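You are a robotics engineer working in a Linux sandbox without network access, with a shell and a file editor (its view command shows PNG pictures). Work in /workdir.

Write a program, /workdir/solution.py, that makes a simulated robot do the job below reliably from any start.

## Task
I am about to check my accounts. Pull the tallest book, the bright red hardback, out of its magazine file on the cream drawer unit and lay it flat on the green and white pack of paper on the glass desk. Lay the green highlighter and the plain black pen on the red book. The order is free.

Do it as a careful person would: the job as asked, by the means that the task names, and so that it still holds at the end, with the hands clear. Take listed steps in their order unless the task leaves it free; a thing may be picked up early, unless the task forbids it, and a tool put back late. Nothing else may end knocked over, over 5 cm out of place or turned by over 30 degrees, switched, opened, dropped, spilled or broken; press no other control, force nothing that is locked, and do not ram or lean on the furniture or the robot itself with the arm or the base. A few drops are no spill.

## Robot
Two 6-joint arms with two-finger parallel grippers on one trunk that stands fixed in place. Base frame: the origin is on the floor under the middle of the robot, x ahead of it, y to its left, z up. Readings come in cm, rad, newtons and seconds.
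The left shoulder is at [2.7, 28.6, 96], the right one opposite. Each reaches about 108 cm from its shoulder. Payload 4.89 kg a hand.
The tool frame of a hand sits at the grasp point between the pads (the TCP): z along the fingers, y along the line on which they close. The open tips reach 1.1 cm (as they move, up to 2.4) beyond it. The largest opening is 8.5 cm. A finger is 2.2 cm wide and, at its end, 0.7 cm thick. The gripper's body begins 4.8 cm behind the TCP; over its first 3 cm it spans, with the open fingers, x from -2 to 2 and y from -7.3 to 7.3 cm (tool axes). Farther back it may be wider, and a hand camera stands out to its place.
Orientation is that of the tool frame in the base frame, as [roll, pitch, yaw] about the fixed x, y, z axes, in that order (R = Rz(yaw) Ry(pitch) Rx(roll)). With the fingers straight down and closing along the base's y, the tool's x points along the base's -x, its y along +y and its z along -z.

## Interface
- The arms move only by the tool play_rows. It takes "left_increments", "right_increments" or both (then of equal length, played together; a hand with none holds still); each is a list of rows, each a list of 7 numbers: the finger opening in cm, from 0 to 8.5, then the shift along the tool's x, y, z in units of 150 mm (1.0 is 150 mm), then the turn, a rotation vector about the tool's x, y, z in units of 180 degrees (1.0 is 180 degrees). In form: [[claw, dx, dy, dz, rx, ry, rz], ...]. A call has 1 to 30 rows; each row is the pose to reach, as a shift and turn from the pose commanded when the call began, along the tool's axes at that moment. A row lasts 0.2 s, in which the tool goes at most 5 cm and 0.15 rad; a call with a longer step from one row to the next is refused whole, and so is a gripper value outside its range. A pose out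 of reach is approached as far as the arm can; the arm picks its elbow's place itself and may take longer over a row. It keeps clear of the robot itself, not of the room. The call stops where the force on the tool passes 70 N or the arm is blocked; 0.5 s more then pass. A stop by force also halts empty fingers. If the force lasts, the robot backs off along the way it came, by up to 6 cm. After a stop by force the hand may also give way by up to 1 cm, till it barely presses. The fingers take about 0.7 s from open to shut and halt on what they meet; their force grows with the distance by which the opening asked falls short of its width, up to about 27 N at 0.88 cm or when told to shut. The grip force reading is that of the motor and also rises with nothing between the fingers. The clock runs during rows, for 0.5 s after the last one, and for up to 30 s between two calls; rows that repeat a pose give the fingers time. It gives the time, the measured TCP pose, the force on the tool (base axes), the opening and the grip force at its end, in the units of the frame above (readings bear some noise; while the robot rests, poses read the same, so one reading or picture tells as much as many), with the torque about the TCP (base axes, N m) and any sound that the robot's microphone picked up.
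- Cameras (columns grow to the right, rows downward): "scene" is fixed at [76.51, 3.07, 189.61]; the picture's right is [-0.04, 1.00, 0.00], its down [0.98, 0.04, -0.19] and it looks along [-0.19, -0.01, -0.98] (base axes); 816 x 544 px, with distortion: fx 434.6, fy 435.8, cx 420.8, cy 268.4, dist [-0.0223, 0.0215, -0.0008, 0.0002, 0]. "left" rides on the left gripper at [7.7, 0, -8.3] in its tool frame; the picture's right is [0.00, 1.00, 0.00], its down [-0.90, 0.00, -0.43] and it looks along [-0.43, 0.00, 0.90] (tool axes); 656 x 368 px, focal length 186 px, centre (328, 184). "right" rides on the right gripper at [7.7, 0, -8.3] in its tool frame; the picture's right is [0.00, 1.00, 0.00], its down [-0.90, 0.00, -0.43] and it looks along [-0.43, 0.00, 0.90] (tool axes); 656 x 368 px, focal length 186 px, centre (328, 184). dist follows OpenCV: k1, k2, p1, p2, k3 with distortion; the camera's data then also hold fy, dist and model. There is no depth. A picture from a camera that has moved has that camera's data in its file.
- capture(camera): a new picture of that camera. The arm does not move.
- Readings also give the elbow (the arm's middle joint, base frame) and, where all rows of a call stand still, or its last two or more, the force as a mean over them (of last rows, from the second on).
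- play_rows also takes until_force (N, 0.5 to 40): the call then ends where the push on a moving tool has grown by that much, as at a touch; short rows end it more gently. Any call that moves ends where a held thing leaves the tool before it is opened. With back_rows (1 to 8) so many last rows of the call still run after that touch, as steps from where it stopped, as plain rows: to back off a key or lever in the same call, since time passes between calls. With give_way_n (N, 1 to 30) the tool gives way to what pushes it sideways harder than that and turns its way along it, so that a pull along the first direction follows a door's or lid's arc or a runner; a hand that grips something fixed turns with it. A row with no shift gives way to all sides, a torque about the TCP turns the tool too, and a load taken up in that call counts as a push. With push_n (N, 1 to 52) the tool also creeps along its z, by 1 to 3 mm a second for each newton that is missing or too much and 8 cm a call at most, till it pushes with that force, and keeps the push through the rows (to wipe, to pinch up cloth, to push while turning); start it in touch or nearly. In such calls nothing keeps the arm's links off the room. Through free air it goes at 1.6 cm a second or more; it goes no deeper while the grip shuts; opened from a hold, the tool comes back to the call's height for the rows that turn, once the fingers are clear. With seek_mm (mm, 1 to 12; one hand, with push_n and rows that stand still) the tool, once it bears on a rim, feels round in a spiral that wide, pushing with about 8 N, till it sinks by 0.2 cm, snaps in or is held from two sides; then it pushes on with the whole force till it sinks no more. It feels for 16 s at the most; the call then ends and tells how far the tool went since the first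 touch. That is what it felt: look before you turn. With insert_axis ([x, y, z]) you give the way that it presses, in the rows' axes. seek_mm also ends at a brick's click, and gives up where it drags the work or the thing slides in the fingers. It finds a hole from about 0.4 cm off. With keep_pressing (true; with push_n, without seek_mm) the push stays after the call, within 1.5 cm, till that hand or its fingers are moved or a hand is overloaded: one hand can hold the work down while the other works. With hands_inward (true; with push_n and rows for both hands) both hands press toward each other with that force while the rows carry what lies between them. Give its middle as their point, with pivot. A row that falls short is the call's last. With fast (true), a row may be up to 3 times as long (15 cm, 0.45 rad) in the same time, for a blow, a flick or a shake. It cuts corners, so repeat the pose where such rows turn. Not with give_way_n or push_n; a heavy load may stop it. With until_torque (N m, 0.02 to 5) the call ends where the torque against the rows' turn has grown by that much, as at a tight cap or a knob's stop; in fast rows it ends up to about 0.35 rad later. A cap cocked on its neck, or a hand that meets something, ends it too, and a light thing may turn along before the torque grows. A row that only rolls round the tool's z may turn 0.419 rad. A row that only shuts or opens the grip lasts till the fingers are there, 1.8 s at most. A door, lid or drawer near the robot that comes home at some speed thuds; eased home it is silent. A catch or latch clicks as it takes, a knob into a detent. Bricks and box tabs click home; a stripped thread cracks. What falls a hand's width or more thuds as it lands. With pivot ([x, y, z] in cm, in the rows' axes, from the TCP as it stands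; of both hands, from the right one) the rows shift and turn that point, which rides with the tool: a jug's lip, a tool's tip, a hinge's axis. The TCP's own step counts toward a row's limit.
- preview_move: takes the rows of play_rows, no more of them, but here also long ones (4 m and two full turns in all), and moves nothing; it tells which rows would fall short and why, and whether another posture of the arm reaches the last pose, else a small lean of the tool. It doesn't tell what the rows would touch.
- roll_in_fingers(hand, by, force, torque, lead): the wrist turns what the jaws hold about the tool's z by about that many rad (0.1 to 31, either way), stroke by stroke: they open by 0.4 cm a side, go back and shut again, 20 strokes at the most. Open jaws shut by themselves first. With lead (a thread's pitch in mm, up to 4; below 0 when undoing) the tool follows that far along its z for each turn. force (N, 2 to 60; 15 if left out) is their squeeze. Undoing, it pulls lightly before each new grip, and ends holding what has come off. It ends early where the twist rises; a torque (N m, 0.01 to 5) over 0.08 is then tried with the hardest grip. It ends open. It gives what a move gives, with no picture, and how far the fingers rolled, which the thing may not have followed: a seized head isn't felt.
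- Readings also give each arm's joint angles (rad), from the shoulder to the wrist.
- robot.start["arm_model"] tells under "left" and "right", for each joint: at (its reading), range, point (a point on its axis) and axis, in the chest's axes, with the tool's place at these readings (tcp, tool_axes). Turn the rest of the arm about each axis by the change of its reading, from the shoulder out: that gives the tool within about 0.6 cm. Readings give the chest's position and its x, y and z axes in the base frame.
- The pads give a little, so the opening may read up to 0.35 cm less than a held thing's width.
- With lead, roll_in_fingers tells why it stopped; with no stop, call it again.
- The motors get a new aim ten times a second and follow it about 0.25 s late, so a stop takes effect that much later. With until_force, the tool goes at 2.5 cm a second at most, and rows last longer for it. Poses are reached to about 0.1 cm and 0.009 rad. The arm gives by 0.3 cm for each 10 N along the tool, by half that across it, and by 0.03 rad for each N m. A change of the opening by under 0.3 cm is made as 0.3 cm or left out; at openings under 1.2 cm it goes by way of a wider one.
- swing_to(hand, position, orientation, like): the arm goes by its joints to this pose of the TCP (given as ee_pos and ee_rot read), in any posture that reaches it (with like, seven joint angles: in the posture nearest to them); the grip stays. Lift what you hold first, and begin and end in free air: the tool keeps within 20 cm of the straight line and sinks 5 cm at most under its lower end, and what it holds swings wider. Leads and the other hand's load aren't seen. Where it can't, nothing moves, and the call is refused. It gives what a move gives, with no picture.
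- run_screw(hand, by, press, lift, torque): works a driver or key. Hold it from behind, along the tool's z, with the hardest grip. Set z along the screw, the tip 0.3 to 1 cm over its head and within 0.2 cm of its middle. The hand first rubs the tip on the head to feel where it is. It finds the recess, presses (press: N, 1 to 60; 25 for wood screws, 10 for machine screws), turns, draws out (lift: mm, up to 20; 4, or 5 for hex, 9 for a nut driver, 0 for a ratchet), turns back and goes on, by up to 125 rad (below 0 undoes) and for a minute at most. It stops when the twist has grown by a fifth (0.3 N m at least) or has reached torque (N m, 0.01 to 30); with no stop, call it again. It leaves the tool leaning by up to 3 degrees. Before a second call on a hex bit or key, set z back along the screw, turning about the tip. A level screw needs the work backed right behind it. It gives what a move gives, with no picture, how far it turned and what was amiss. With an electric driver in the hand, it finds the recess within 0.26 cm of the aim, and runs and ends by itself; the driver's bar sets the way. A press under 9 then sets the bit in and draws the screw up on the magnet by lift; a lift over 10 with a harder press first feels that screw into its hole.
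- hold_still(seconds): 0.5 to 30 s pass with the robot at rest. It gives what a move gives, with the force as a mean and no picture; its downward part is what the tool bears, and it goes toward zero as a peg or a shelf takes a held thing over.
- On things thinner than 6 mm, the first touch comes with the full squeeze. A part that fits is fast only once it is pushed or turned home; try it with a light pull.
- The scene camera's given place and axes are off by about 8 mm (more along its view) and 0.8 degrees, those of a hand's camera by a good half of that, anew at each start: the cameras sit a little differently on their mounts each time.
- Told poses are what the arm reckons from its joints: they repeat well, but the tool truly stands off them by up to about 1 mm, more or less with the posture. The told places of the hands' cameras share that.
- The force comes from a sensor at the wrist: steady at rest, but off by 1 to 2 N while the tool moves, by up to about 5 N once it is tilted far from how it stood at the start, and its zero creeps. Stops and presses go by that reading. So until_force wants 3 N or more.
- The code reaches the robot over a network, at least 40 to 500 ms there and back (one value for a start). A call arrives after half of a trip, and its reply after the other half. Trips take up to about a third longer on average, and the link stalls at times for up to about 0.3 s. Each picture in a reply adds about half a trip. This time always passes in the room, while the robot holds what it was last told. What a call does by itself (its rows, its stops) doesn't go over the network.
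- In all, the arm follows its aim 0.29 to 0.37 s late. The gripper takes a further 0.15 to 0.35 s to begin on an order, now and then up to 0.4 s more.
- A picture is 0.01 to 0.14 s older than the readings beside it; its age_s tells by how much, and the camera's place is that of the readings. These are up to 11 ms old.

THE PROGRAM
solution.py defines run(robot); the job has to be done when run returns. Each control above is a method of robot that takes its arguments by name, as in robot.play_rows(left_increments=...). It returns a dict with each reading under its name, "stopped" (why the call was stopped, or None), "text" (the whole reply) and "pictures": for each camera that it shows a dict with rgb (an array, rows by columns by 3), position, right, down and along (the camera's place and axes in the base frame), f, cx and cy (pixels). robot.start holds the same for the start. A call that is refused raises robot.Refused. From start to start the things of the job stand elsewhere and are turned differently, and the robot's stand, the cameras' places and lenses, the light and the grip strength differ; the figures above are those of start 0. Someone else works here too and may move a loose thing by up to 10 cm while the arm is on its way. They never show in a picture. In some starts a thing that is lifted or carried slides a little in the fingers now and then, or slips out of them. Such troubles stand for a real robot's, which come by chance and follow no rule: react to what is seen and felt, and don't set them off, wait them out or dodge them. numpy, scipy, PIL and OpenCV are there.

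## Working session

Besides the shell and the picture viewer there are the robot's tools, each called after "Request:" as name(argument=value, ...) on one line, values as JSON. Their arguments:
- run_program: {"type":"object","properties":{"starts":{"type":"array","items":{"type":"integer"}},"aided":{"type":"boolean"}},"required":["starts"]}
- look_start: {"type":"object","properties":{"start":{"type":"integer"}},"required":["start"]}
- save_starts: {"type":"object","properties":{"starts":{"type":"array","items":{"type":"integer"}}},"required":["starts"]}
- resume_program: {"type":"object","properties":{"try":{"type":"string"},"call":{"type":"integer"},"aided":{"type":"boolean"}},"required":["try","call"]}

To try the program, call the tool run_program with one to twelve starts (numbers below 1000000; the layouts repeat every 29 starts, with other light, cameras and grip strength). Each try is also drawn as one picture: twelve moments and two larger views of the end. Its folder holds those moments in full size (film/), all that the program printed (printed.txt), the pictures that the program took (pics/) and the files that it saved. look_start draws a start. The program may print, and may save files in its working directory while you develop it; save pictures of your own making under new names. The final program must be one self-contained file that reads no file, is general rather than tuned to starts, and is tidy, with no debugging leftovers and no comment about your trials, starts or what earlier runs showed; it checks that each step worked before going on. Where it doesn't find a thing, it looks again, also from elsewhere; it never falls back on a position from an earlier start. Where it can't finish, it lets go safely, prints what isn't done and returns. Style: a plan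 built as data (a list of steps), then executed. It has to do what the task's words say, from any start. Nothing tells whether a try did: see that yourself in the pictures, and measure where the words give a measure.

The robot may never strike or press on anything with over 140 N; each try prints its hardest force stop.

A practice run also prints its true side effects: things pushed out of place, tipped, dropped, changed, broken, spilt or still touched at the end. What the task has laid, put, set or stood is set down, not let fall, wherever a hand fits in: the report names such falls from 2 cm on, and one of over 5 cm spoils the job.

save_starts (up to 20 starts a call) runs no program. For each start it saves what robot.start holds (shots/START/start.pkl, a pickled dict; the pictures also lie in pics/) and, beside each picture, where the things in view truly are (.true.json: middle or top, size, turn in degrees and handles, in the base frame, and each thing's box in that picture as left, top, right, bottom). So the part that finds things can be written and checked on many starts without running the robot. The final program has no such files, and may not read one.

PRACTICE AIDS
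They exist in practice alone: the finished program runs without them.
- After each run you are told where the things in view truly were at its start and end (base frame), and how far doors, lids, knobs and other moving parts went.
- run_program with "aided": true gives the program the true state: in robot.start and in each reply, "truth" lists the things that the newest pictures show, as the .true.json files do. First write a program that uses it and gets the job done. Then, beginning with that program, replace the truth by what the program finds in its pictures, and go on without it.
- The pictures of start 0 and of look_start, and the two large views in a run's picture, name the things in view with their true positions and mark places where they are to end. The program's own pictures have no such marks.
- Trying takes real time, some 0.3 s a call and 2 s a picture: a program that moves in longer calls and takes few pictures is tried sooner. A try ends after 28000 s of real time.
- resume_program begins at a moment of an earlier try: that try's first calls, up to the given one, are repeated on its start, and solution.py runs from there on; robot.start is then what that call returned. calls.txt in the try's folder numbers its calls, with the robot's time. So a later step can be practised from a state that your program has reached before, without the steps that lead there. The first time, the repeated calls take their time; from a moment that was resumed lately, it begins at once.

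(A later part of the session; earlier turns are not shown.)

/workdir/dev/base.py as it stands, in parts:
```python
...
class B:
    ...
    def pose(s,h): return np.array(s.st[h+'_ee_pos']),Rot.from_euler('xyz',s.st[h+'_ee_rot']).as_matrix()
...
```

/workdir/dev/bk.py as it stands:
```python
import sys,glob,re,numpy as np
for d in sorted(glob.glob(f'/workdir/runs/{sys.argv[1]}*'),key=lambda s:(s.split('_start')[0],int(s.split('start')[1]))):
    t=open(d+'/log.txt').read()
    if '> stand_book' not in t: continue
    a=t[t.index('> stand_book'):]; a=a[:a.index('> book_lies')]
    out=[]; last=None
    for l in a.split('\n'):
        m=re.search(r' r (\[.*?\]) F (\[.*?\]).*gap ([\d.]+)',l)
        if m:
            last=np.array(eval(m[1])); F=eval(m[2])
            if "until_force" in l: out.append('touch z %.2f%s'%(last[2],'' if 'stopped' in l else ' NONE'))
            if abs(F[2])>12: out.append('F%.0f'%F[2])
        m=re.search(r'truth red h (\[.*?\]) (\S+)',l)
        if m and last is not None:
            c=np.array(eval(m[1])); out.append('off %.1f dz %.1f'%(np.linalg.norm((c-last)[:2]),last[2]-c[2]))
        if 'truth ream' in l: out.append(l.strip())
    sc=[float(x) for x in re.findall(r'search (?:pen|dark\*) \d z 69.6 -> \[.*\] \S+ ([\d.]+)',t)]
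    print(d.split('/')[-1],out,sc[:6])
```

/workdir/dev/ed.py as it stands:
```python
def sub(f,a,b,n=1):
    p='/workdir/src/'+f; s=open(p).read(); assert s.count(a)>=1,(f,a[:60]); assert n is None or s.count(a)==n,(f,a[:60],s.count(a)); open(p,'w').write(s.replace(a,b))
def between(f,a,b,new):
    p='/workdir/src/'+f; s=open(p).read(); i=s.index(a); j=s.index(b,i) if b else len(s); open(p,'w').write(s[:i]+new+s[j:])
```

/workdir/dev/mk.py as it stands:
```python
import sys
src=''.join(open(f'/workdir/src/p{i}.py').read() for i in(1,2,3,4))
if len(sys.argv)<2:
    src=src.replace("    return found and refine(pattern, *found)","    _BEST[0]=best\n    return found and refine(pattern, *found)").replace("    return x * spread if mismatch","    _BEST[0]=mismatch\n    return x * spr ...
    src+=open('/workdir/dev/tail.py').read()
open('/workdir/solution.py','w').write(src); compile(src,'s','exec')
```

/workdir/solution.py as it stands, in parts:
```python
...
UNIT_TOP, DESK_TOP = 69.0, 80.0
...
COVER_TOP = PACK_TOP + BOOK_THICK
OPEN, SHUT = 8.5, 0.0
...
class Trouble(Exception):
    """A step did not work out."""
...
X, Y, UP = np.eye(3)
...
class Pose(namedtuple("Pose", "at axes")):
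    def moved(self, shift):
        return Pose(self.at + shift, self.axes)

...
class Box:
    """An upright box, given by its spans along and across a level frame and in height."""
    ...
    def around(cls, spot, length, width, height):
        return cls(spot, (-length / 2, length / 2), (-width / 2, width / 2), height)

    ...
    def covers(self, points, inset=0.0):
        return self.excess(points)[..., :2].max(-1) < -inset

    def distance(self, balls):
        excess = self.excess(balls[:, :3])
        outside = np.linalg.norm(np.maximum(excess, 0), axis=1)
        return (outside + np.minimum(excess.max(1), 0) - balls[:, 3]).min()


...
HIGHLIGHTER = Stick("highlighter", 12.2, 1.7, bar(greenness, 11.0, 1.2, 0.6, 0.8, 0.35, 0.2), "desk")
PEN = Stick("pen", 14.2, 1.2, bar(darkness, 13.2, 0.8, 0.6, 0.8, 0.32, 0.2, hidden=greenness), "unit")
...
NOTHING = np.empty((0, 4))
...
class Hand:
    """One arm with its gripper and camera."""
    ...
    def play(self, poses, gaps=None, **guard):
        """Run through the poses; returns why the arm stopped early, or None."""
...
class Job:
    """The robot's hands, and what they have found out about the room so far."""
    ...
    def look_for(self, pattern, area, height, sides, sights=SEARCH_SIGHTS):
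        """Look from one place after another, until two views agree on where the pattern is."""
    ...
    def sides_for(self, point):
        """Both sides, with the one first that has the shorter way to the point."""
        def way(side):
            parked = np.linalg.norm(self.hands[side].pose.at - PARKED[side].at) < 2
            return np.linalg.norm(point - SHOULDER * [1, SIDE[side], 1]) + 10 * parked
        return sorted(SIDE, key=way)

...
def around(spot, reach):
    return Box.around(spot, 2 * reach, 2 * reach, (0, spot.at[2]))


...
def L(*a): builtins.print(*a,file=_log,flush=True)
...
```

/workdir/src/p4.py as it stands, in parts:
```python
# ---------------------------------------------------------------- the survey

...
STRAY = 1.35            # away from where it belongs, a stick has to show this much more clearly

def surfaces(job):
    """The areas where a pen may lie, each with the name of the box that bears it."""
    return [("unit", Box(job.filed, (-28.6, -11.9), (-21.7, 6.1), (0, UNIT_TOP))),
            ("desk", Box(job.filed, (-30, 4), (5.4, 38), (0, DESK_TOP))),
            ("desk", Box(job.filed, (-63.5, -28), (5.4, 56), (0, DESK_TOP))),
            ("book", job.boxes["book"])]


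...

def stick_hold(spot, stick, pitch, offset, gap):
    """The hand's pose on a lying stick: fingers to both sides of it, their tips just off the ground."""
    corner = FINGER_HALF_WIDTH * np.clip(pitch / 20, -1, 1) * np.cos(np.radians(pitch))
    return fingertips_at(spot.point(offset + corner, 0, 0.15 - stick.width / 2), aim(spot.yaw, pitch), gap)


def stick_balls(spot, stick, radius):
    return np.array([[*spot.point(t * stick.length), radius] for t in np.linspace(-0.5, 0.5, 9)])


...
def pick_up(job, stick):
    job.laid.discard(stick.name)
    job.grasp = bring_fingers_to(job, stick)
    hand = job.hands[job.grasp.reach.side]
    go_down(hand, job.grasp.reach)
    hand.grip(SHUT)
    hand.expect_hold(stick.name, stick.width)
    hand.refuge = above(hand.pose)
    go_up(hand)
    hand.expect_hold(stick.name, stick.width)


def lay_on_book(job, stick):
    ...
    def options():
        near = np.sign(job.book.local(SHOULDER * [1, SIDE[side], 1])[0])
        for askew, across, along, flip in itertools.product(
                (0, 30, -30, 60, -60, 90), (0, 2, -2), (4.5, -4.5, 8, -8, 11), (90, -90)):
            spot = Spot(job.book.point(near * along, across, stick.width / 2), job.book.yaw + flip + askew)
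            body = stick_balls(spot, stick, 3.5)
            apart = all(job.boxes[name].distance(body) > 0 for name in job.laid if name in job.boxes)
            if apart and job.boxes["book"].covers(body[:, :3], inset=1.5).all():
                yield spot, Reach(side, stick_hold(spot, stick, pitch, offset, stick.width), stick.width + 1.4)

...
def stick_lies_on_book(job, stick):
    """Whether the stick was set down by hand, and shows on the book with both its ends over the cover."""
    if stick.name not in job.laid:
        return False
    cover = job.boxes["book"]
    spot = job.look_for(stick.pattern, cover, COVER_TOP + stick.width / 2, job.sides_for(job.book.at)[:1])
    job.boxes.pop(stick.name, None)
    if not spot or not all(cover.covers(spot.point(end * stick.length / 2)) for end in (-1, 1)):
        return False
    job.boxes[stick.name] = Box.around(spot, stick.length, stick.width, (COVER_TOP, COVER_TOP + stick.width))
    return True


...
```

Request:
run_program(starts=[120,121,124,127,130,132,137,140], aided=true)

```text
start 120: the program ran to its end; ended at 270 s after 130 calls; force stops 0; side effects: none; picture: runs/015_start120/film.png
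truly, at the start (base frame, cm): red hardback notebook middle [94.0, -2.8, 86.4], turned 0.0 degrees; ream of paper middle [55.0, 23.0, 82.6], turned 0.0 degrees; plain black pen middle [70.9, -8.6, 69.7], turned -141.0 degrees; highlighter middle [86.0, 7.4, 80.8], turned -72.0 degrees
truly, at the end (base frame, cm): red hardback notebook middle [54.9, 22.2, 86.0], turned 90.0 degrees; ream of paper middle [55.0, 23.0, 82.6], turned 0.0 degrees; plain black pen middle [59.7, 21.8, 87.4], turned -90.0 degrees; highlighter middle [50.8, 21.2, 87.6], turned 91.0 degrees
truly, parts that move: dial turns from 0 (shut) to 355 (open) degrees: 0 at the start, 0 to 0 on the way, 0 at the end; red hardback notebook cover turns from 0 (shut) to 185 (open) degrees: -0 at the start, -0 to -0 on the way, -0 at the end; maroon notebook cover turns from 0 (shut) to 180 (open) degrees: 0 at the start, 0 to 0 on the way, 0 at the end; lilac notebook cover turns from 0 (shut) to 180 (open) degrees: 0 at the start, 0 to 0 on the way, 0 at the end; white notebook cover turns from 0 (shut) to 180 (open) degrees: 0 at the start, 0 to 0 on the way, 0 at the end; tablet cover turns from 0 (shut) to 180 (open) degrees: -0 at the start, -0 to -0 on the way, -0 at the end; red diary cover turns from 0 (shut) to 185 (open) degrees: -0 at the start, -0 to -0 on the way, -0 at the end; pink exercise book cover turns from 0 (shut) to 185 (open) degrees: -0 at the start, -0 to -0 on the way, -0 at the end
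Done.

start 121: the program ran to its end; ended at 275 s after 132 calls; force stops 0; side effects: none; picture: runs/015_start121/film.png
truly, at the start (base frame, cm): red hardback notebook middle [94.0, -2.8, 86.4], turned 0.0 degrees; ream of paper middle [55.0, 23.0, 82.6], turned 0.0 degrees; plain black pen middle [74.0, -12.9, 69.7], turned 157.0 degrees; highlighter middle [82.7, 14.5, 80.8], turned 117.0 degrees
truly, at the end (base frame, cm): red hardback notebook middle [54.9, 22.6, 86.0], turned 90.0 degrees; ream of paper middle [55.0, 23.0, 82.6], turned 0.0 degrees; plain black pen middle [59.8, 22.6, 87.4], turned -90.0 degrees; highlighter middle [50.8, 23.0, 87.6], turned -89.0 degrees
truly, parts that move: dial turns from 0 (shut) to 355 (open) degrees: 0 at the start, 0 to 0 on the way, 0 at the end; red hardback notebook cover turns from 0 (shut) to 185 (open) degrees: -0 at the start, -0 to -0 on the way, -0 at the end; maroon notebook cover turns from 0 (shut) to 180 (open) degrees: 0 at the start, 0 to 0 on the way, 0 at the end; lilac notebook cover turns from 0 (shut) to 180 (open) degrees: 0 at the start, 0 to 0 on the way, 0 at the end; white notebook cover turns from 0 (shut) to 180 (open) degrees: 0 at the start, 0 to 0 on the way, 0 at the end; tablet cover turns from 0 (shut) to 180 (open) degrees: -0 at the start, -0 to -0 on the way, -0 at the end; red diary cover turns from 0 (shut) to 185 (open) degrees: -0 at the start, -0 to -0 on the way, -0 at the end; pink exercise book cover turns from 0 (shut) to 185 (open) degrees: -0 at the start, -0 to -0 on the way, -0 at the end
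Done.

start 124: the program ran to its end; ended at 269 s after 131 calls; force stops 0; side effects: none; picture: runs/015_start124/film.png
truly, at the start (base frame, cm): red hardback notebook middle [89.0, -7.8, 86.4], turned 0.0 degrees; ream of paper middle [50.0, 18.0, 82.6], turned 0.0 degrees; plain black pen middle [66.2, -11.6, 69.7], turned 37.0 degrees; highlighter middle [74.3, 2.7, 80.8], turned 151.0 degrees
truly, at the end (base frame, cm): red hardback notebook middle [49.8, 17.7, 86.0], turned 90.0 degrees; ream of paper middle [50.0, 18.0, 82.6], turned 0.0 degrees; plain black pen middle [54.5, 17.9, 87.4], turned 90.0 degrees; highlighter middle [45.4, 18.3, 87.6], turned -90.0 degrees; computer mouse middle [63.0, 47.0, 82.2], turned -82.0 degrees
truly, parts that move: dial turns from 0 (shut) to 355 (open) degrees: 0 at the start, 0 to 0 on the way, 0 at the end; computer power button slides from 0 (shut) to 2 (open) mm: -0 at the start, -0 to -0 on the way, -0 at the end; red hardback notebook cover turns from 0 (shut) to 185 (open) degrees: -0 at the start, -0 to 0.1 on the way, -0 at the end; maroon notebook cover turns from 0 (shut) to 180 (open) degrees: 0 at the start, 0 to 0 on the way, 0 at the end; lilac notebook cover turns from 0 (shut) to 180 (open) degrees: 0 at the start, 0 to 0 on the way, 0 at the end; white notebook cover turns from 0 (shut) to 180 (open) degrees: 0 at the start, 0 to 0 on the way, 0 at the end; tablet cover turns from 0 (shut) to 180 (open) degrees: -0 at the start, -0 to -0 on the way, -0 at the end; red diary cover turns from 0 (shut) to 185 (open) degrees: -0 at the start, -0 to -0 on the way, -0 at the end
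Done.

start 127: the program ran to its end; ended at 264 s after 131 calls; force stops 0; side effects: none; picture: runs/015_start127/film.png
truly, at the start (base frame, cm): red hardback notebook middle [89.0, -12.8, 86.4], turned 0.0 degrees; ream of paper middle [50.0, 13.0, 82.6], turned 0.0 degrees; plain black pen middle [67.1, -13.1, 69.7], turned 93.0 degrees; highlighter middle [64.0, -4.7, 80.8], turned -20.0 degrees
truly, at the end (base frame, cm): red hardback notebook middle [50.0, 12.4, 86.0], turned 89.0 degrees; ream of paper middle [50.0, 13.0, 82.6], turned 0.0 degrees; plain black pen middle [54.6, 12.9, 87.4], turned 90.0 degrees; highlighter middle [45.6, 11.9, 87.6], turned 89.0 degrees
truly, parts that move: dial turns from 0 (shut) to 355 (open) degrees: 0 at the start, 0 to 0 on the way, 0 at the end; computer power button slides from 0 (shut) to 2 (open) mm: -0 at the start, -0 to -0 on the way, -0 at the end; red hardback notebook cover turns from 0 (shut) to 185 (open) degrees: -0 at the start, -0 to 0.4 on the way, -0 at the end; maroon notebook cover turns from 0 (shut) to 180 (open) degrees: 0 at the start, 0 to 0 on the way, 0 at the end; lilac notebook cover turns from 0 (shut) to 180 (open) degrees: 0 at the start, 0 to 0 on the way, 0 at the end; white notebook cover turns from 0 (shut) to 180 (open) degrees: 0 at the start, 0 to 0 on the way, 0 at the end; tablet cover turns from 0 (shut) to 180 (open) degrees: -0 at the start, -0 to -0 on the way, -0 at the end; red diary cover turns from 0 (shut) to 185 (open) degrees: -0 at the start, -0 to -0 on the way, -0 at the end
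Done.

start 130: the program ran to its end; ended at 266 s after 132 calls; force stops 0; side effects: none; picture: runs/015_start130/film.png
truly, at the start (base frame, cm): red hardback notebook middle [89.0, -7.8, 86.4], turned 0.0 degrees; ream of paper middle [50.0, 18.0, 82.6], turned 0.0 degrees; plain black pen middle [64.2, -7.5, 69.7], turned -107.0 degrees; highlighter middle [73.0, 11.8, 80.8], turned -22.0 degrees; mobile phone middle [75.0, 25.7, 80.5], turned -115.0 degrees
truly, at the end (base frame, cm): red hardback notebook middle [49.8, 17.5, 86.0], turned 90.0 degrees; ream of paper middle [50.0, 18.0, 82.6], turned 0.0 degrees; plain black pen middle [54.6, 18.1, 87.4], turned -90.0 degrees; highlighter middle [45.4, 17.0, 87.6], turned 91.0 degrees; computer mouse middle [63.0, 47.0, 82.2], turned -82.0 degrees
truly, parts that move: dial turns from 0 (shut) to 355 (open) degrees: 0 at the start, 0 to 0 on the way, 0 at the end; computer power button slides from 0 (shut) to 2 (open) mm: -0 at the start, -0 to -0 on the way, -0 at the end; red hardback notebook cover turns from 0 (shut) to 185 (open) degrees: -0 at the start, -0 to 0.3 on the way, -0 at the end; maroon notebook cover turns from 0 (shut) to 180 (open) degrees: 0 at the start, 0 to 0 on the way, 0 at the end; lilac notebook cover turns from 0 (shut) to 180 (open) degrees: 0 at the start, 0 to 0 on the way, 0 at the end; white notebook cover turns from 0 (shut) to 180 (open) degrees: 0 at the start, 0 to 0 on the way, 0 at the end; tablet cover turns from 0 (shut) to 180 (open) degrees: -0 at the start, -0 to -0 on the way, -0 at the end; red diary cover turns from 0 (shut) to 185 (open) degrees: -0 at the start, -0 to -0 on the way, -0 at the end
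Done.

start 132: the program ran to its end; ended at 291 s after 143 calls; force stops 0; side effects: none; picture: runs/015_start132/film.png
truly, at the start (base frame, cm): red hardback notebook middle [94.0, -7.8, 86.4], turned 0.0 degrees; ream of paper middle [55.0, 18.0, 82.6], turned 0.0 degrees; plain black pen middle [73.4, -10.2, 69.7], turned 65.0 degrees; highlighter middle [75.6, 2.4, 80.8], turned -20.0 degrees
truly, at the end (base frame, cm): red hardback notebook middle [54.8, 17.9, 86.0], turned 90.0 degrees; ream of paper middle [55.0, 18.0, 82.6], turned 0.0 degrees; plain black pen middle [59.9, 18.3, 87.4], turned 90.0 degrees; highlighter middle [50.7, 17.4, 87.6], turned 90.0 degrees
truly, parts that move: dial turns from 0 (shut) to 355 (open) degrees: 0 at the start, 0 to 0 on the way, 0 at the end; red hardback notebook cover turns from 0 (shut) to 185 (open) degrees: -0 at the start, -0 to -0 on the way, -0 at the end; maroon notebook cover turns from 0 (shut) to 180 (open) degrees: 0 at the start, 0 to 0 on the way, 0 at the end; lilac notebook cover turns from 0 (shut) to 180 (open) degrees: 0 at the start, 0 to 0 on the way, 0 at the end; white notebook cover turns from 0 (shut) to 180 (open) degrees: 0 at the start, 0 to 0 on the way, 0 at the end; tablet cover turns from 0 (shut) to 180 (open) degrees: -0 at the start, -0 to -0 on the way, -0 at the end; red diary cover turns from 0 (shut) to 185 (open) degrees: -0 at the start, -0 to -0 on the way, -0 at the end; pink exercise book cover turns from 0 (shut) to 185 (open) degrees: -0 at the start, -0 to -0 on the way, -0 at the end
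Done.

start 137: the program ran to its end; ended at 275 s after 131 calls; force stops 0; side effects: none; picture: runs/015_start137/film.png
truly, at the start (base frame, cm): red hardback notebook middle [89.0, -2.8, 86.4], turned 0.0 degrees; ream of paper middle [50.0, 23.0, 82.6], turned 0.0 degrees; plain black pen middle [66.0, -16.1, 69.7], turned 116.0 degrees; highlighter middle [79.9, 18.2, 80.8], turned 14.0 degrees
truly, at the end (base frame, cm): red hardback notebook middle [49.9, 22.8, 86.0], turned 90.0 degrees; ream of paper middle [50.0, 23.0, 82.6], turned 0.0 degrees; plain black pen middle [54.5, 22.6, 87.4], turned -89.0 degrees; highlighter middle [45.6, 22.1, 87.6], turned 91.0 degrees; computer mouse middle [63.0, 52.0, 82.2], turned -82.0 degrees; mouse mat middle [62.5, 51.5, 80.2], turned -90.0 degrees
truly, parts that move: dial turns from 0 (shut) to 355 (open) degrees: 0 at the start, 0 to 0 on the way, 0 at the end; computer power button slides from 0 (shut) to 2 (open) mm: -0 at the start, -0 to -0 on the way, -0 at the end; red hardback notebook cover turns from 0 (shut) to 185 (open) degrees: -0 at the start, -0 to 0.1 on the way, -0 at the end; maroon notebook cover turns from 0 (shut) to 180 (open) degrees: 0 at the start, 0 to 0 on the way, 0 at the end; lilac notebook cover turns from 0 (shut) to 180 (open) degrees: 0 at the start, 0 to 0 on the way, 0 at the end; white notebook cover turns from 0 (shut) to 180 (open) degrees: 0 at the start, 0 to 0 on the way, 0 at the end; tablet cover turns from 0 (shut) to 180 (open) degrees: -0 at the start, -0 to -0 on the way, -0 at the end; red diary cover turns from 0 (shut) to 185 (open) degrees: -0 at the start, -0 to -0 on the way, -0 at the end
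Done.

start 140: the program ran to its end; ended at 322 s after 149 calls; force stops 0; side effects: none; picture: runs/015_start140/film.png
truly, at the start (base frame, cm): red hardback notebook middle [89.0, -7.8, 86.4], turned 0.0 degrees; ream of paper middle [51.7, 10.0, 82.6], turned -84.0 degrees; plain black pen middle [66.1, -23.8, 69.7], turned -176.0 degrees; highlighter middle [68.0, 9.4, 80.8], turned 89.0 degrees
truly, at the end (base frame, cm): red hardback notebook middle [52.0, 9.9, 86.0], turned -174.0 degrees; ream of paper middle [51.7, 10.0, 82.6], turned -84.0 degrees; plain black pen middle [52.8, 5.2, 87.4], turned 6.0 degrees; highlighter middle [51.7, 14.3, 87.6], turned -174.0 degrees; computer mouse middle [63.0, 47.0, 82.2], turned -82.0 degrees
truly, parts that move: computer power button slides from 0 (shut) to 2 (open) mm: -0 at the start, -0 to -0 on the way, -0 at the end; dial turns from 0 (shut) to 355 (open) degrees: 0 at the start, 0 to 0 on the way, 0 at the end; yellow order book cover turns from 0 (shut) to 185 (open) degrees: -0 at the start, -0 to -0 on the way, -0 at the end; red hardback notebook cover turns from 0 (shut) to 185 (open) degrees: -0 at the start, -0 to -0 on the way, -0 at the end; maroon notebook cover turns from 0 (shut) to 180 (open) degrees: 0 at the start, 0 to 0 on the way, 0 at the end; lilac notebook cover turns from 0 (shut) to 180 (open) degrees: 0 at the start, 0 to 0 on the way, 0 at the end; white notebook cover turns from 0 (shut) to 180 (open) degrees: 0 at the start, 0 to 0 on the way, 0 at the end; red diary cover turns from 0 (shut) to 185 (open) degrees: -0 at the start, -0 to -0 on the way, -0 at the end
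Done.
```

```bash
cd /workdir/dev; python3 bk.py 015 | cut -c1-200; for d in ../runs/01[45]*; do sed -n '/> stand_book/,/> lower_book/p' $d/log.txt | grep "search pack" | awk '{printf "%s ", $NF; if ($0 ~ /None/) printf "(None) "}'; echo -n "| "; done; echo; for d in ../runs/01[345]*; do sed -n '/> stand_book/,$p' $d/log.txt | grep -c "truth ream"; done | tr '\n' ' '
```

```text
015_start120 ['off 1.5 dz 17.0', 'touch z 119.36', 'touch z 116.96'] [0.64, 0.68, 0.79]
015_start121 ['off 1.5 dz 17.3', 'touch z 119.69', 'touch z 116.95'] [0.71, 0.84, 0.82]
015_start124 ['off 1.9 dz 17.1', 'touch z 119.40', 'touch z 116.82'] [0.83, 1.09, 1.07]
015_start127 ['off 1.8 dz 17.7', 'touch z 120.05', 'touch z 116.84'] [0.51, 0.61, 1.14]
015_start130 ['off 1.7 dz 17.0', 'touch z 119.33', 'touch z 116.86'] [0.47, 0.48, 0.85]
015_start132 ['off 1.8 dz 17.0', 'touch z 119.36', 'touch z 116.95'] [0.65, 0.9, 0.97]
015_start137 ['off 1.6 dz 17.0', 'touch z 119.30', 'touch z 116.99'] [0.68, 0.84, 0.93]
015_start140 ['off 1.7 dz 17.1', 'touch z 119.38', 'touch z 116.95'] [0.55, 0.65, 0.84]
0.78 0.76 | 0.78 0.80 | 0.79 0.73 | 0.80 0.80 | 0.83 0.82 | 0.77 0.76 | 0.80 0.76 | 0.81 0.76 | 0.76 0.74 | 0.81 0.76 | 0.80 0.58 | 0.84 0.62 | 0.80 0.78 | 0.79 0.80 | 0.76 0.77 | 0.82 0.76 | 0.79 0.81 | 0.81 0.77 | 
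0 0 0 0 0 0 0 0 0 0 0 0 0 0 0 0 0 0 0 0 0 0 0 0 0 0 0 0 
```

```bash
cd /workdir/dev; python3 mk.py; cat >> ../solution.py <<'E'

_did=set(); _move=Hand.move; _travel=Job.travel; _k=[None]
def _drop(h,key):
    _did.add(key); L('DROP',key,h.pose.at); h.play([h.pose]*2,3.0); h.play([h.pose]*3,0.0); raise Trouble('test drop '+key)
def move(s,goal,step=4.0,degrees=7.5,**g):
    if _k[0] is None: _k[0]=int(abs(s.robot.start['left_ee_pos'][0])*100)%3
    if step==1.5 and s.gap==SHUT and 'book' not in _did:
        _move(s,s.pose.moved(UP*(3,9,16)[_k[0]]),step); _drop(s,'book')
    _move(s,goal,step,degrees,**g)
def travel(s,h,goal,held=NOTHING):
    if len(held) and h.side not in _did:
        if _k[0]==1 and h.side=='left': _travel(s,h,h.pose.moved(UP*1.),held)
        else: _travel(s,h,goal,held)
        _drop(h,h.side)
    _travel(s,h,goal,held)
Hand.move=move; Job.travel=travel
E
```

```text
(no output)
```

Request:
run_program(starts=[145,146,150,153,158], aided=true)

```text
start 145: the program ran to its end; ended at 460 s after 210 calls; force stops 0; side effects: pen black was dropped, not set down; picture: runs/016_start145/film.png
truly, at the start (base frame, cm): red hardback notebook middle [89.0, -7.8, 86.4], turned 0.0 degrees; ream of paper middle [50.0, 18.0, 82.6], turned 0.0 degrees; plain black pen middle [68.9, -19.1, 69.7], turned 73.0 degrees; highlighter middle [81.4, 7.2, 80.8], turned 51.0 degrees
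truly, at the end (base frame, cm): red hardback notebook middle [49.8, 17.8, 86.0], turned 90.0 degrees; ream of paper middle [50.0, 18.0, 82.6], turned 0.0 degrees; plain black pen middle [70.7, -2.9, 69.7], turned -168.0 degrees; highlighter middle [45.6, 17.5, 87.6], turned 90.0 degrees; computer mouse middle [63.0, 47.0, 82.2], turned -82.0 degrees
truly, parts that move: dial turns from 0 (shut) to 355 (open) degrees: 0 at the start, 0 to 0 on the way, 0 at the end; computer power button slides from 0 (shut) to 2 (open) mm: -0 at the start, -0 to -0 on the way, -0 at the end; red hardback notebook cover turns from 0 (shut) to 185 (open) degrees: -0 at the start, -0 to 0.3 on the way, -0 at the end; maroon notebook cover turns from 0 (shut) to 180 (open) degrees: 0 at the start, 0 to 0 on the way, 0 at the end; lilac notebook cover turns from 0 (shut) to 180 (open) degrees: 0 at the start, 0 to 0 on the way, 0 at the end; white notebook cover turns from 0 (shut) to 180 (open) degrees: 0 at the start, 0 to 0 on the way, 0 at the end; tablet cover turns from 0 (shut) to 180 (open) degrees: -0 at the start, -0 to -0 on the way, -0 at the end; red diary cover turns from 0 (shut) to 185 (open) degrees: -0 at the start, -0 to -0 on the way, -0 at the end
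lay the red book on the pack: test drop book
lay the highlighter on the book: test drop left
lay the black pen on the book: test drop right
lay the black pen on the book: there is no room for the hand at the pen
lay the black pen on the book: there is no room for the hand at the pen
lay the black pen on the book: there is no room for the hand at the pen
lay the black pen on the book: there is no room for the hand at the pen
Not done: lay the black pen on the book

start 146: the program ran to its end; ended at 592 s after 273 calls; force stops 0; side effects: highlighter was let fall 5 cm into its place; picture: runs/016_start146/film.png
truly, at the start (base frame, cm): red hardback notebook middle [89.0, -2.8, 86.4], turned 0.0 degrees; ream of paper middle [53.2, 13.9, 82.6], turned -90.0 degrees; plain black pen middle [65.3, -11.3, 69.7], turned 82.0 degrees; highlighter middle [75.1, 7.3, 80.8], turned 158.0 degrees
truly, at the end (base frame, cm): red hardback notebook middle [53.6, 13.9, 86.0], turned 180.0 degrees; ream of paper middle [53.2, 13.9, 82.6], turned -90.0 degrees; plain black pen middle [51.4, 24.7, 87.3], turned 167.0 degrees; highlighter middle [53.8, 17.9, 87.6], turned -173.0 degrees; computer mouse middle [63.0, 52.0, 82.2], turned -82.0 degrees; mouse mat middle [62.5, 51.5, 80.2], turned -90.0 degrees
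truly, parts that move: dial turns from 0 (shut) to 355 (open) degrees: 0 at the start, 0 to 0 on the way, 0 at the end; yellow order book cover turns from 0 (shut) to 185 (open) degrees: -0 at the start, -0 to -0 on the way, -0 at the end; computer power button slides from 0 (shut) to 2 (open) mm: -0 at the start, -0 to -0 on the way, -0 at the end; red hardback notebook cover turns from 0 (shut) to 185 (open) degrees: -0 at the start, -0 to -0 on the way, -0 at the end; maroon notebook cover turns from 0 (shut) to 180 (open) degrees: 0 at the start, 0 to 0 on the way, 0 at the end; lilac notebook cover turns from 0 (shut) to 180 (open) degrees: 0 at the start, 0 to 1.3 on the way, 1.3 at the end; white notebook cover turns from 0 (shut) to 180 (open) degrees: 0 at the start, 0 to 0 on the way, 0 at the end; red diary cover turns from 0 (shut) to 185 (open) degrees: -0 at the start, -0 to -0 on the way, -0 at the end
lay the red book on the pack: test drop book
lay the highlighter on the book: test drop left
lay the highlighter on the book: there is no room for the hand at the highlighter
lay the highlighter on the book: there is no room for the hand at the highlighter
lay the highlighter on the book: there is no room for the hand at the highlighter
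lay the highlighter on the book: there is no room for the hand at the highlighter
lay the black pen on the book: test drop right
Not done: lay the highlighter on the book

start 150: the program ran to its end; ended at 555 s after 268 calls; force stops 0; side effects: highlighter was dropped, not set down; highlighter was let fall 5 cm into its place; picture: runs/016_start150/film.png
truly, at the start (base frame, cm): red hardback notebook middle [94.0, -2.8, 86.4], turned 0.0 degrees; ream of paper middle [55.0, 23.0, 82.6], turned 0.0 degrees; plain black pen middle [74.0, -12.9, 69.7], turned 157.0 degrees; highlighter middle [82.7, 14.5, 80.8], turned 117.0 degrees
truly, at the end (base frame, cm): red hardback notebook middle [54.9, 23.1, 86.0], turned 89.0 degrees; ream of paper middle [55.0, 23.0, 82.6], turned 0.0 degrees; plain black pen middle [50.7, 23.0, 89.0], turned -91.0 degrees; highlighter middle [50.7, 23.7, 87.6], turned -92.0 degrees
truly, parts that move: dial turns from 0 (shut) to 355 (open) degrees: 0 at the start, 0 to 0 on the way, 0 at the end; red hardback notebook cover turns from 0 (shut) to 185 (open) degrees: -0 at the start, -0 to -0 on the way, -0 at the end; maroon notebook cover turns from 0 (shut) to 180 (open) degrees: 0 at the start, 0 to 0 on the way, 0 at the end; lilac notebook cover turns from 0 (shut) to 180 (open) degrees: 0 at the start, 0 to 0 on the way, 0 at the end; white notebook cover turns from 0 (shut) to 180 (open) degrees: 0 at the start, 0 to 0 on the way, 0 at the end; tablet cover turns from 0 (shut) to 180 (open) degrees: -0 at the start, -0 to -0 on the way, -0 at the end; red diary cover turns from 0 (shut) to 185 (open) degrees: -0 at the start, -0 to -0 on the way, -0 at the end; pink exercise book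 cover turns from 0 (shut) to 185 (open) degrees: -0 at the start, -0 to -0 on the way, -0 at the end
lay the red book on the pack: test drop book
lay the highlighter on the book: test drop left
lay the highlighter on the book: there is no room for the hand at the highlighter
lay the highlighter on the book: there is no room for the hand at the highlighter
lay the highlighter on the book: there is no room for the hand at the highlighter
lay the highlighter on the book: there is no room for the hand at the highlighter
lay the black pen on the book: test drop right
Not done: lay the highlighter on the book

start 153: the program ran to its end; ended at 520 s after 262 calls; force stops 0; side effects: highlighter was let fall 5 cm into its place; picture: runs/016_start153/film.png
truly, at the start (base frame, cm): red hardback notebook middle [89.0, -7.8, 86.4], turned 0.0 degrees; ream of paper middle [50.0, 18.0, 82.6], turned 0.0 degrees; plain black pen middle [66.2, -11.6, 69.7], turned 37.0 degrees; highlighter middle [74.3, 2.7, 80.8], turned 151.0 degrees
truly, at the end (base frame, cm): red hardback notebook middle [49.9, 18.0, 86.0], turned 90.0 degrees; ream of paper middle [50.0, 18.0, 82.6], turned 0.0 degrees; plain black pen middle [45.7, 18.5, 89.0], turned 90.0 degrees; highlighter middle [45.6, 18.2, 87.6], turned -90.0 degrees; computer mouse middle [63.0, 47.0, 82.2], turned -82.0 degrees
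truly, parts that move: dial turns from 0 (shut) to 355 (open) degrees: 0 at the start, 0 to 0 on the way, 0 at the end; computer power button slides from 0 (shut) to 2 (open) mm: -0 at the start, -0 to -0 on the way, -0 at the end; red hardback notebook cover turns from 0 (shut) to 185 (open) degrees: -0 at the start, -0 to 0.2 on the way, -0 at the end; maroon notebook cover turns from 0 (shut) to 180 (open) degrees: 0 at the start, 0 to 0 on the way, 0 at the end; lilac notebook cover turns from 0 (shut) to 180 (open) degrees: 0 at the start, 0 to 0 on the way, 0 at the end; white notebook cover turns from 0 (shut) to 180 (open) degrees: 0 at the start, 0 to 0 on the way, 0 at the end; tablet cover turns from 0 (shut) to 180 (open) degrees: -0 at the start, -0 to -0 on the way, -0 at the end; red diary cover turns from 0 (shut) to 185 (open) degrees: -0 at the start, -0 to -0 on the way, -0 at the end
lay the red book on the pack: test drop book
lay the highlighter on the book: test drop left
lay the highlighter on the book: there is no room for the hand at the highlighter
lay the highlighter on the book: there is no room for the hand at the highlighter
lay the highlighter on the book: there is no room for the hand at the highlighter
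lay the highlighter on the book: there is no room for the hand at the highlighter
lay the black pen on the book: test drop right
Not done: lay the highlighter on the book

start 158: the program ran to its end; ended at 622 s after 269 calls; force stops 0; side effects: pen black was dropped, not set down; notebook red was dropped, not set down; highlighter was let fall 5 cm into its place; picture: runs/016_start158/film.png
truly, at the start (base frame, cm): red hardback notebook middle [89.0, -7.8, 86.4], turned 0.0 degrees; ream of paper middle [49.3, 13.3, 82.6], turned 92.0 degrees; plain black pen middle [67.7, -22.5, 69.7], turned 121.0 degrees; highlighter middle [71.5, 11.0, 80.8], turned 122.0 degrees
truly, at the end (base frame, cm): red hardback notebook middle [49.5, 13.1, 86.0], turned -178.0 degrees; ream of paper middle [49.3, 13.3, 82.6], turned 92.0 degrees; plain black pen middle [48.4, 17.5, 89.1], turned -179.0 degrees; highlighter middle [48.8, 17.4, 87.6], turned 2.0 degrees; computer mouse middle [63.0, 47.0, 82.2], turned -82.0 degrees
truly, parts that move: dial turns from 0 (shut) to 355 (open) degrees: 0 at the start, 0 to 0 on the way, 0 at the end; computer power button slides from 0 (shut) to 2 (open) mm: -0 at the start, -0 to -0 on the way, -0 at the end; red hardback notebook cover turns from 0 (shut) to 185 (open) degrees: -0 at the start, -0 to 0.3 on the way, -0 at the end; maroon notebook cover turns from 0 (shut) to 180 (open) degrees: 0 at the start, 0 to 0 on the way, 0 at the end; lilac notebook cover turns from 0 (shut) to 180 (open) degrees: 0 at the start, 0 to 0 on the way, 0 at the end; white notebook cover turns from 0 (shut) to 180 (open) degrees: 0 at the start, 0 to 0 on the way, 0 at the end; red diary cover turns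 from 0 (shut) to 185 (open) degrees: -0 at the start, -0 to -0 on the way, -0 at the end; tablet cover turns from 0 (shut) to 180 (open) degrees: -0 at the start, -0 to -0 on the way, -0 at the end
lay the red book on the pack: test drop book
lay the highlighter on the book: test drop left
lay the highlighter on the book: there is no room for the hand at the highlighter
lay the highlighter on the book: there is no room for the hand at the highlighter
lay the highlighter on the book: there is no room for the hand at the highlighter
lay the highlighter on the book: there is no room for the hand at the highlighter
lay the black pen on the book: test drop right
Not done: lay the highlighter on the book
```

```bash
cd /workdir/dev; sed -n '/DROP left/,$p' ../runs/016_start153/log.txt | grep "search\|grasp\|truth" | head -12 | cut -c1-90; cat > e.py <<'E'
from ed import *
between('p4.py','def surfaces','def stick_hold','''def surfaces(job, stick):
    """The areas where the stick may lie, the likeliest first, each with the name of the box that bears it."""
    unit = "unit", Box(job.filed, (-28.6, -11.9), (-21.7, 6.1), (0, UNIT_TOP))
    far_desk = "desk", Box(job.filed, (-30, 4), (5.4, 38), (0, DESK_TOP))
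    near_desk = "desk", Box(job.filed, (-63.5, -28), (5.4, 56), (0, DESK_TOP))
    home, other = (unit, far_desk) if stick.home == "unit" else (far_desk, unit)
    return [home, ("book", job.boxes["book"]), other, near_desk]


def locate(job, stick):
    """Where the stick lies, and on what."""
    for floor, area in surfaces(job, stick):
        pattern = stick.pattern._replace(contrast=stick.pattern.contrast * (1 if floor == stick.home else STRAY))
        spot = job.look_for(pattern, area, area.top + stick.width / 2, job.sides_for(area.spot.at)[:1])
        if spot and (floor != "desk" or not job.boxes["pack"].covers(spot.at)):
            return spot, floor
    raise Trouble(f"the {stick.name} is not to be seen")


''')
sub('p4.py','''    if stick.name not in job.laid:
        return False
    cover''','''    cover''')
between('p4.py','    if not spot or not all(cover.covers','# ------','''    if not spot:
        return False
    job.boxes[stick.name] = Box.around(spot, stick.length, stick.width, (COVER_TOP, COVER_TOP + stick.width))
    return stick.name in job.laid and bool(cover.covers(stick_balls(spot, stick, 0)[:, :3]).all())


''')
sub('p4.py','''            apart = all(job.boxes[name].distance(body) > 0 for name in job.laid if name in job.boxes)
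            if apart and job''','''            if all(other.distance(body) > 0 for other in others) and job''')
sub('p4.py','''        near = np.sign(''','''        others = [job.boxes[other.name] for other in (HIGHLIGHTER, PEN) if other.name in job.boxes]
        near = np.sign(''')
sub('p4.py','''    job.laid.discard(stick.name)
''','''    job.laid.discard(stick.name)
    job.boxes.pop(stick.name, None)
''')
E
python3 e.py; sed -n '/^_did=set/,$p' ../solution.py > hack.py; python3 mk.py; cat hack.py >> ../solution.py; sed -n '/^def lay_on_book/,/^# ---/p' ../src/p4.py
```

```text
      truth highl [45.6, 18.2, 87.6] -90.0 0
    search gree* 2 z 80.85 -> None 0.35
    search gree* 3 z 80.85 -> None 0.35
    search gree* 4 z 80.85 -> None 0.35
    search gree* 5 z 80.85 -> None 0.35
    search gree* 6 z 80.85 -> None 0.35
    search gree* 2 z 80.85 -> None 0.35
    search gree* 3 z 80.85 -> None 0.35
    search gree* 4 z 80.85 -> None 0.35
    search gree* 5 z 80.85 -> [48.96 21.03 80.85] 91.5 0.42
    grasp None
    grasp None
def lay_on_book(job, stick):
    side, pitch, offset = job.grasp.reach.side, job.grasp.pitch, job.grasp.offset
    hand = job.hands[side]

    def options():
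        others = [job.boxes[other.name] for other in (HIGHLIGHTER, PEN) if other.name in job.boxes]
        near = np.sign(job.book.local(SHOULDER * [1, SIDE[side], 1])[0])
        for askew, across, along, flip in itertools.product(
                (0, 30, -30, 60, -60, 90), (0, 2, -2), (4.5, -4.5, 8, -8, 11), (90, -90)):
            spot = Spot(job.book.point(near * along, across, stick.width / 2), job.book.yaw + flip + askew)
            body = stick_balls(spot, stick, 3.5)
            if all(other.distance(body) > 0 for other in others) and job.boxes["book"].covers(body[:, :3], inset=1.5).all():
                yield spot, Reach(side, stick_hold(spot, stick, pitch, offset, stick.width), stick.width + 1.4)

    place = choose(options(), lambda option: reach_leeway(job, option[1], ["book"]))
    if not place:
        raise Trouble(f"there is no place on the book for the {stick.name}")
    spot, reach = place
    held, goal = in_hand(stick_balls(spot, stick, 1.5), reach.low), reach.low.moved(5 * UP)
    over_desk = Pose(at_height(job.filed.point(-23, 14), goal.at[2] + 3), goal.axes)
    if not job.boxes["desk"].covers(hand.pose.at) and job.room(hand, [over_desk], held) > 2.5:
        job.travel(hand, over_desk, held)
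    job.travel(hand, goal, held)
    hand.refuge = None
    hand.expect_hold(stick.name, stick.width)
    hand.move(above(reach.low), step=1.0)
    if not hand.feel(-(LAST_DROP + 0.8) * UP, 3, step=0.15):
        raise Trouble(f"the book is not under the {stick.name}")
    hand.grip(reach.gap)
    go_up(hand)
    hand.grip(OPEN)
    job.laid.add(stick.name)


def stick_lies_on_book(job, stick):
    """Whether the stick was set down by hand, and shows on the book with both its ends over the cover."""
    cover = job.boxes["book"]
    spot = job.look_for(stick.pattern, cover, COVER_TOP + stick.width / 2, job.sides_for(job.book.at)[:1])
    job.boxes.pop(stick.name, None)
    if not spot:
        return False
    job.boxes[stick.name] = Box.around(spot, stick.length, stick.width, (COVER_TOP, COVER_TOP + stick.width))
    return stick.name in job.laid and bool(cover.covers(stick_balls(spot, stick, 0)[:, :3]).all())


# ---------------------------------------------------------------- the plan
```

Request:
run_program(starts=[146,150,153,161], aided=true)

```text
start 146: the program ran to its end; ended at 575 s after 260 calls; force stops 0; side effects: highlighter was let fall 5 cm into its place; picture: runs/017_start146/film.png
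truly, at the start (base frame, cm): red hardback notebook middle [89.0, -2.8, 86.4], turned 0.0 degrees; ream of paper middle [53.2, 13.9, 82.6], turned -90.0 degrees; plain black pen middle [65.3, -11.3, 69.7], turned 82.0 degrees; highlighter middle [75.1, 7.3, 80.8], turned 158.0 degrees
truly, at the end (base frame, cm): red hardback notebook middle [53.2, 13.9, 86.0], turned -180.0 degrees; ream of paper middle [53.2, 13.9, 82.6], turned -90.0 degrees; plain black pen middle [52.9, 9.6, 87.3], turned 0.0 degrees; highlighter middle [53.4, 18.4, 87.6], turned -180.0 degrees; computer mouse middle [63.0, 52.0, 82.2], turned -82.0 degrees; mouse mat middle [62.5, 51.5, 80.2], turned -90.0 degrees
truly, parts that move: computer power button slides from 0 (shut) to 2 (open) mm: -0 at the start, -0 to -0 on the way, -0 at the end; dial turns from 0 (shut) to 355 (open) degrees: 0 at the start, 0 to 0 on the way, 0 at the end; yellow order book cover turns from 0 (shut) to 185 (open) degrees: -0 at the start, -0 to -0 on the way, -0 at the end; red hardback notebook cover turns from 0 (shut) to 185 (open) degrees: -0 at the start, -0 to 0.2 on the way, -0 at the end; maroon notebook cover turns from 0 (shut) to 180 (open) degrees: 0 at the start, 0 to 0 on the way, 0 at the end; lilac notebook cover turns from 0 (shut) to 180 (open) degrees: 0 at the start, 0 to 0.5 on the way, 0.5 at the end; white notebook cover turns from 0 (shut) to 180 (open) degrees: 0 at the start, 0 to 0 on the way, 0 at the end; red diary cover turns from 0 (shut) to 185 (open) degrees: -0 at the start, -0 to -0 on the way, -0 at the end
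lay the red book on the pack: test drop book
lay the highlighter on the book: test drop left
lay the black pen on the book: test drop right
Done.

start 150: the program ran to its end; ended at 524 s after 255 calls; force stops 0; side effects: none; picture: runs/017_start150/film.png
truly, at the start (base frame, cm): red hardback notebook middle [94.0, -2.8, 86.4], turned 0.0 degrees; ream of paper middle [55.0, 23.0, 82.6], turned 0.0 degrees; plain black pen middle [74.0, -12.9, 69.7], turned 157.0 degrees; highlighter middle [82.7, 14.5, 80.8], turned 117.0 degrees
truly, at the end (base frame, cm): red hardback notebook middle [54.7, 23.1, 86.0], turned 90.0 degrees; ream of paper middle [55.0, 23.0, 82.6], turned 0.0 degrees; plain black pen middle [59.5, 23.4, 87.4], turned 90.0 degrees; highlighter middle [50.4, 23.6, 87.6], turned -90.0 degrees
truly, parts that move: dial turns from 0 (shut) to 355 (open) degrees: 0 at the start, 0 to 0 on the way, 0 at the end; red hardback notebook cover turns from 0 (shut) to 185 (open) degrees: -0 at the start, -0 to 0.1 on the way, -0 at the end; maroon notebook cover turns from 0 (shut) to 180 (open) degrees: 0 at the start, 0 to 0 on the way, 0 at the end; lilac notebook cover turns from 0 (shut) to 180 (open) degrees: 0 at the start, 0 to 0.1 on the way, 0.1 at the end; white notebook cover turns from 0 (shut) to 180 (open) degrees: 0 at the start, 0 to 0 on the way, 0 at the end; tablet cover turns from 0 (shut) to 180 (open) degrees: -0 at the start, -0 to -0 on the way, -0 at the end; red diary cover turns from 0 (shut) to 185 (open) degrees: -0 at the start, -0 to -0 on the way, -0 at the end; pink exercise book cover turns from 0 (shut) to 185 (open) degrees: -0 at the start, -0 to -0 on the way, -0 at the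 end
lay the red book on the pack: test drop book
lay the highlighter on the book: test drop left
lay the black pen on the book: test drop right
Done.

start 153: the program ran to its end; ended at 619 s after 315 calls; force stops 0; side effects: none; picture: runs/017_start153/film.png
truly, at the start (base frame, cm): red hardback notebook middle [89.0, -7.8, 86.4], turned 0.0 degrees; ream of paper middle [50.0, 18.0, 82.6], turned 0.0 degrees; plain black pen middle [66.2, -11.6, 69.7], turned 37.0 degrees; highlighter middle [74.3, 2.7, 80.8], turned 151.0 degrees
truly, at the end (base frame, cm): red hardback notebook middle [49.9, 17.6, 86.0], turned 90.0 degrees; ream of paper middle [50.0, 18.0, 82.6], turned 0.0 degrees; plain black pen middle [54.8, 18.1, 87.3], turned 89.0 degrees; highlighter middle [45.7, 18.2, 87.6], turned -90.0 degrees; computer mouse middle [63.0, 47.0, 82.2], turned -82.0 degrees
truly, parts that move: dial turns from 0 (shut) to 355 (open) degrees: 0 at the start, 0 to 0 on the way, 0 at the end; red hardback notebook cover turns from 0 (shut) to 185 (open) degrees: -0 at the start, -0 to -0 on the way, -0 at the end; maroon notebook cover turns from 0 (shut) to 180 (open) degrees: 0 at the start, 0 to 0 on the way, 0 at the end; lilac notebook cover turns from 0 (shut) to 180 (open) degrees: 0 at the start, 0 to 0 on the way, 0 at the end; white notebook cover turns from 0 (shut) to 180 (open) degrees: 0 at the start, 0 to 0 on the way, 0 at the end; tablet cover turns from 0 (shut) to 180 (open) degrees: -0 at the start, -0 to -0 on the way, -0 at the end; red diary cover turns from 0 (shut) to 185 (open) degrees: -0 at the start, -0 to -0 on the way, -0 at the end; pink exercise book cover turns from 0 (shut) to 185 (open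) degrees: -0 at the start, -0 to -0 on the way, -0 at the end
lay the red book on the pack: test drop book
lay the highlighter on the book: test drop left
lay the black pen on the book: test drop right
lay the black pen on the book: stopped in row 8 (left hand): the held thing left the tool; the commanded pose is now the measured one
Done.

start 161: the program ran to its end; ended at 553 s after 237 calls; force stops 0; side effects: highlighter was let fall 4 cm into its place; picture: runs/017_start161/film.png
truly, at the start (base frame, cm): red hardback notebook middle [94.0, -7.8, 86.4], turned 0.0 degrees; ream of paper middle [55.0, 18.0, 82.6], turned 0.0 degrees; plain black pen middle [73.4, -10.2, 69.7], turned 65.0 degrees; highlighter middle [75.6, 2.4, 80.8], turned -20.0 degrees
truly, at the end (base frame, cm): red hardback notebook middle [54.8, 17.8, 86.0], turned 90.0 degrees; ream of paper middle [55.0, 18.0, 82.6], turned 0.0 degrees; plain black pen middle [60.0, 18.3, 87.4], turned 90.0 degrees; highlighter middle [50.7, 17.6, 87.6], turned 90.0 degrees
truly, parts that move: dial turns from 0 (shut) to 355 (open) degrees: 0 at the start, 0 to 0 on the way, 0 at the end; red hardback notebook cover turns from 0 (shut) to 185 (open) degrees: -0 at the start, -0 to 0.1 on the way, -0 at the end; maroon notebook cover turns from 0 (shut) to 180 (open) degrees: 0 at the start, 0 to 0 on the way, 0 at the end; lilac notebook cover turns from 0 (shut) to 180 (open) degrees: 0 at the start, 0 to 0 on the way, 0 at the end; white notebook cover turns from 0 (shut) to 180 (open) degrees: 0 at the start, 0 to 0.1 on the way, 0.1 at the end; tablet cover turns from 0 (shut) to 180 (open) degrees: -0 at the start, -0 to -0 on the way, -0 at the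 end; red diary cover turns from 0 (shut) to 185 (open) degrees: -0 at the start, -0 to -0 on the way, -0 at the end; pink exercise book cover turns from 0 (shut) to 185 (open) degrees: -0 at the start, -0 to -0 on the way, -0 at the end
lay the red book on the pack: test drop book
lay the highlighter on the book: test drop left
lay the black pen on the book: test drop right
Done.
```

```bash
cd /workdir/dev; n=$(grep -n "held thing left" ../runs/017_start153/log.txt | head -1 | cut -d: -f1); sed -n "$((n-16)),$((n))p" ../runs/017_start153/log.txt | cut -c1-150; sed -n "$n,\$p" ../runs/017_start153/log.txt | grep "truth plain" | head -2; grep "truth plain" ../runs/017_start153/log.txt; grep -h "grasp (" ../runs/01[2-7]*/log.txt | awk '{print $3,$4}' | sort | uniq -c | sort -rn
```

```text
    search dark* 6 z 87.39999999999999 -> None 0.43
  #232 460.5 l [74.75, 13.73, 105.87] F [-0.4, 1.0, 0.8] T [-0.15, 0.01, -0.06] gap 8.48   
  #233 cap left
  #234 463.5 l [75.58, 15.27, 106.07] F [-0.1, -0.1, 0.1] T [-0.01, -0.01, -0.01] gap 8.48   
  #235 cap left
    search dark* 2 z 80.6 -> [72.6   7.17 80.6 ] 77.9 0.54
    grasp ('left', 20, -3, 2.5, array([73.18,  9.88, 82.72]))
  #236 467.3 l [73.93, 13.56, 95.28] F [-0.2, -1.1, 0.1] T [0.14, -0.01, 0.02] gap 8.48   
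  #237 cap left
    search pen 1 z 80.6 -> [72.69  7.31 80.6 ] 77.0 0.74
  #238 469.8 l [73.92, 13.55, 95.29] F [-0.2, -0.8, 0.0] T [0.11, 0.0, 0.02] gap 2.52   
  #239 471.9 l [73.14, 9.9, 84.89] F [-0.7, -1.2, 0.0] T [0.15, -0.09, 0.04] gap 2.52   
  #240 cap left
    search dark* 1 z 80.6 -> [72.49  6.57 80.6 ] 77.2 0.85
  #241 475.1 l [73.24, 9.88, 82.72] F [-0.5, -1.1, 0.2] T [0.15, -0.07, 0.02] gap 2.52 {'until_force': 4}  
  #242 476.7 l [73.24, 9.88, 82.73] F [-0.6, -1.4, 0.4] T [0.17, -0.04, 0.01] gap 1.15   
  #243 478.9 l [73.71, 11.85, 90.63] F [-0.9, -1.4, -0.2] T [0.18, -0.11, 0.02] gap 0.0  stopped in row 8 (left hand): the held thing left the tool; t
      truth plain [73.1, 8.7, 80.5] 78.0 117
      truth plain [54.8, 18.1, 87.3] 89.0 117
      truth plain [66.2, -11.6, 69.7] 37.0 0
      truth plain [72.8, 7.4, 80.5] 77.0 127
      truth plain [73.1, 8.7, 80.5] 78.0 117
      truth plain [54.8, 18.1, 87.3] 89.0 117
     75 0, 0,
     14 10, 0,
      8 30, 3,
      8 30, 0,
      8 -10, 0,
      6 20, 0,
      4 40, 0,
      4 -30, 0,
      2 20, 1.5,
      2 10, 1.5,
      2 0, 1.5,
      2 -20, 0,
      2 -10, 1.5,
      1 20, -3,
      1 10, -3,
      1 10, -1.5,
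      1 0, 3,
      1 -10, 3,
```

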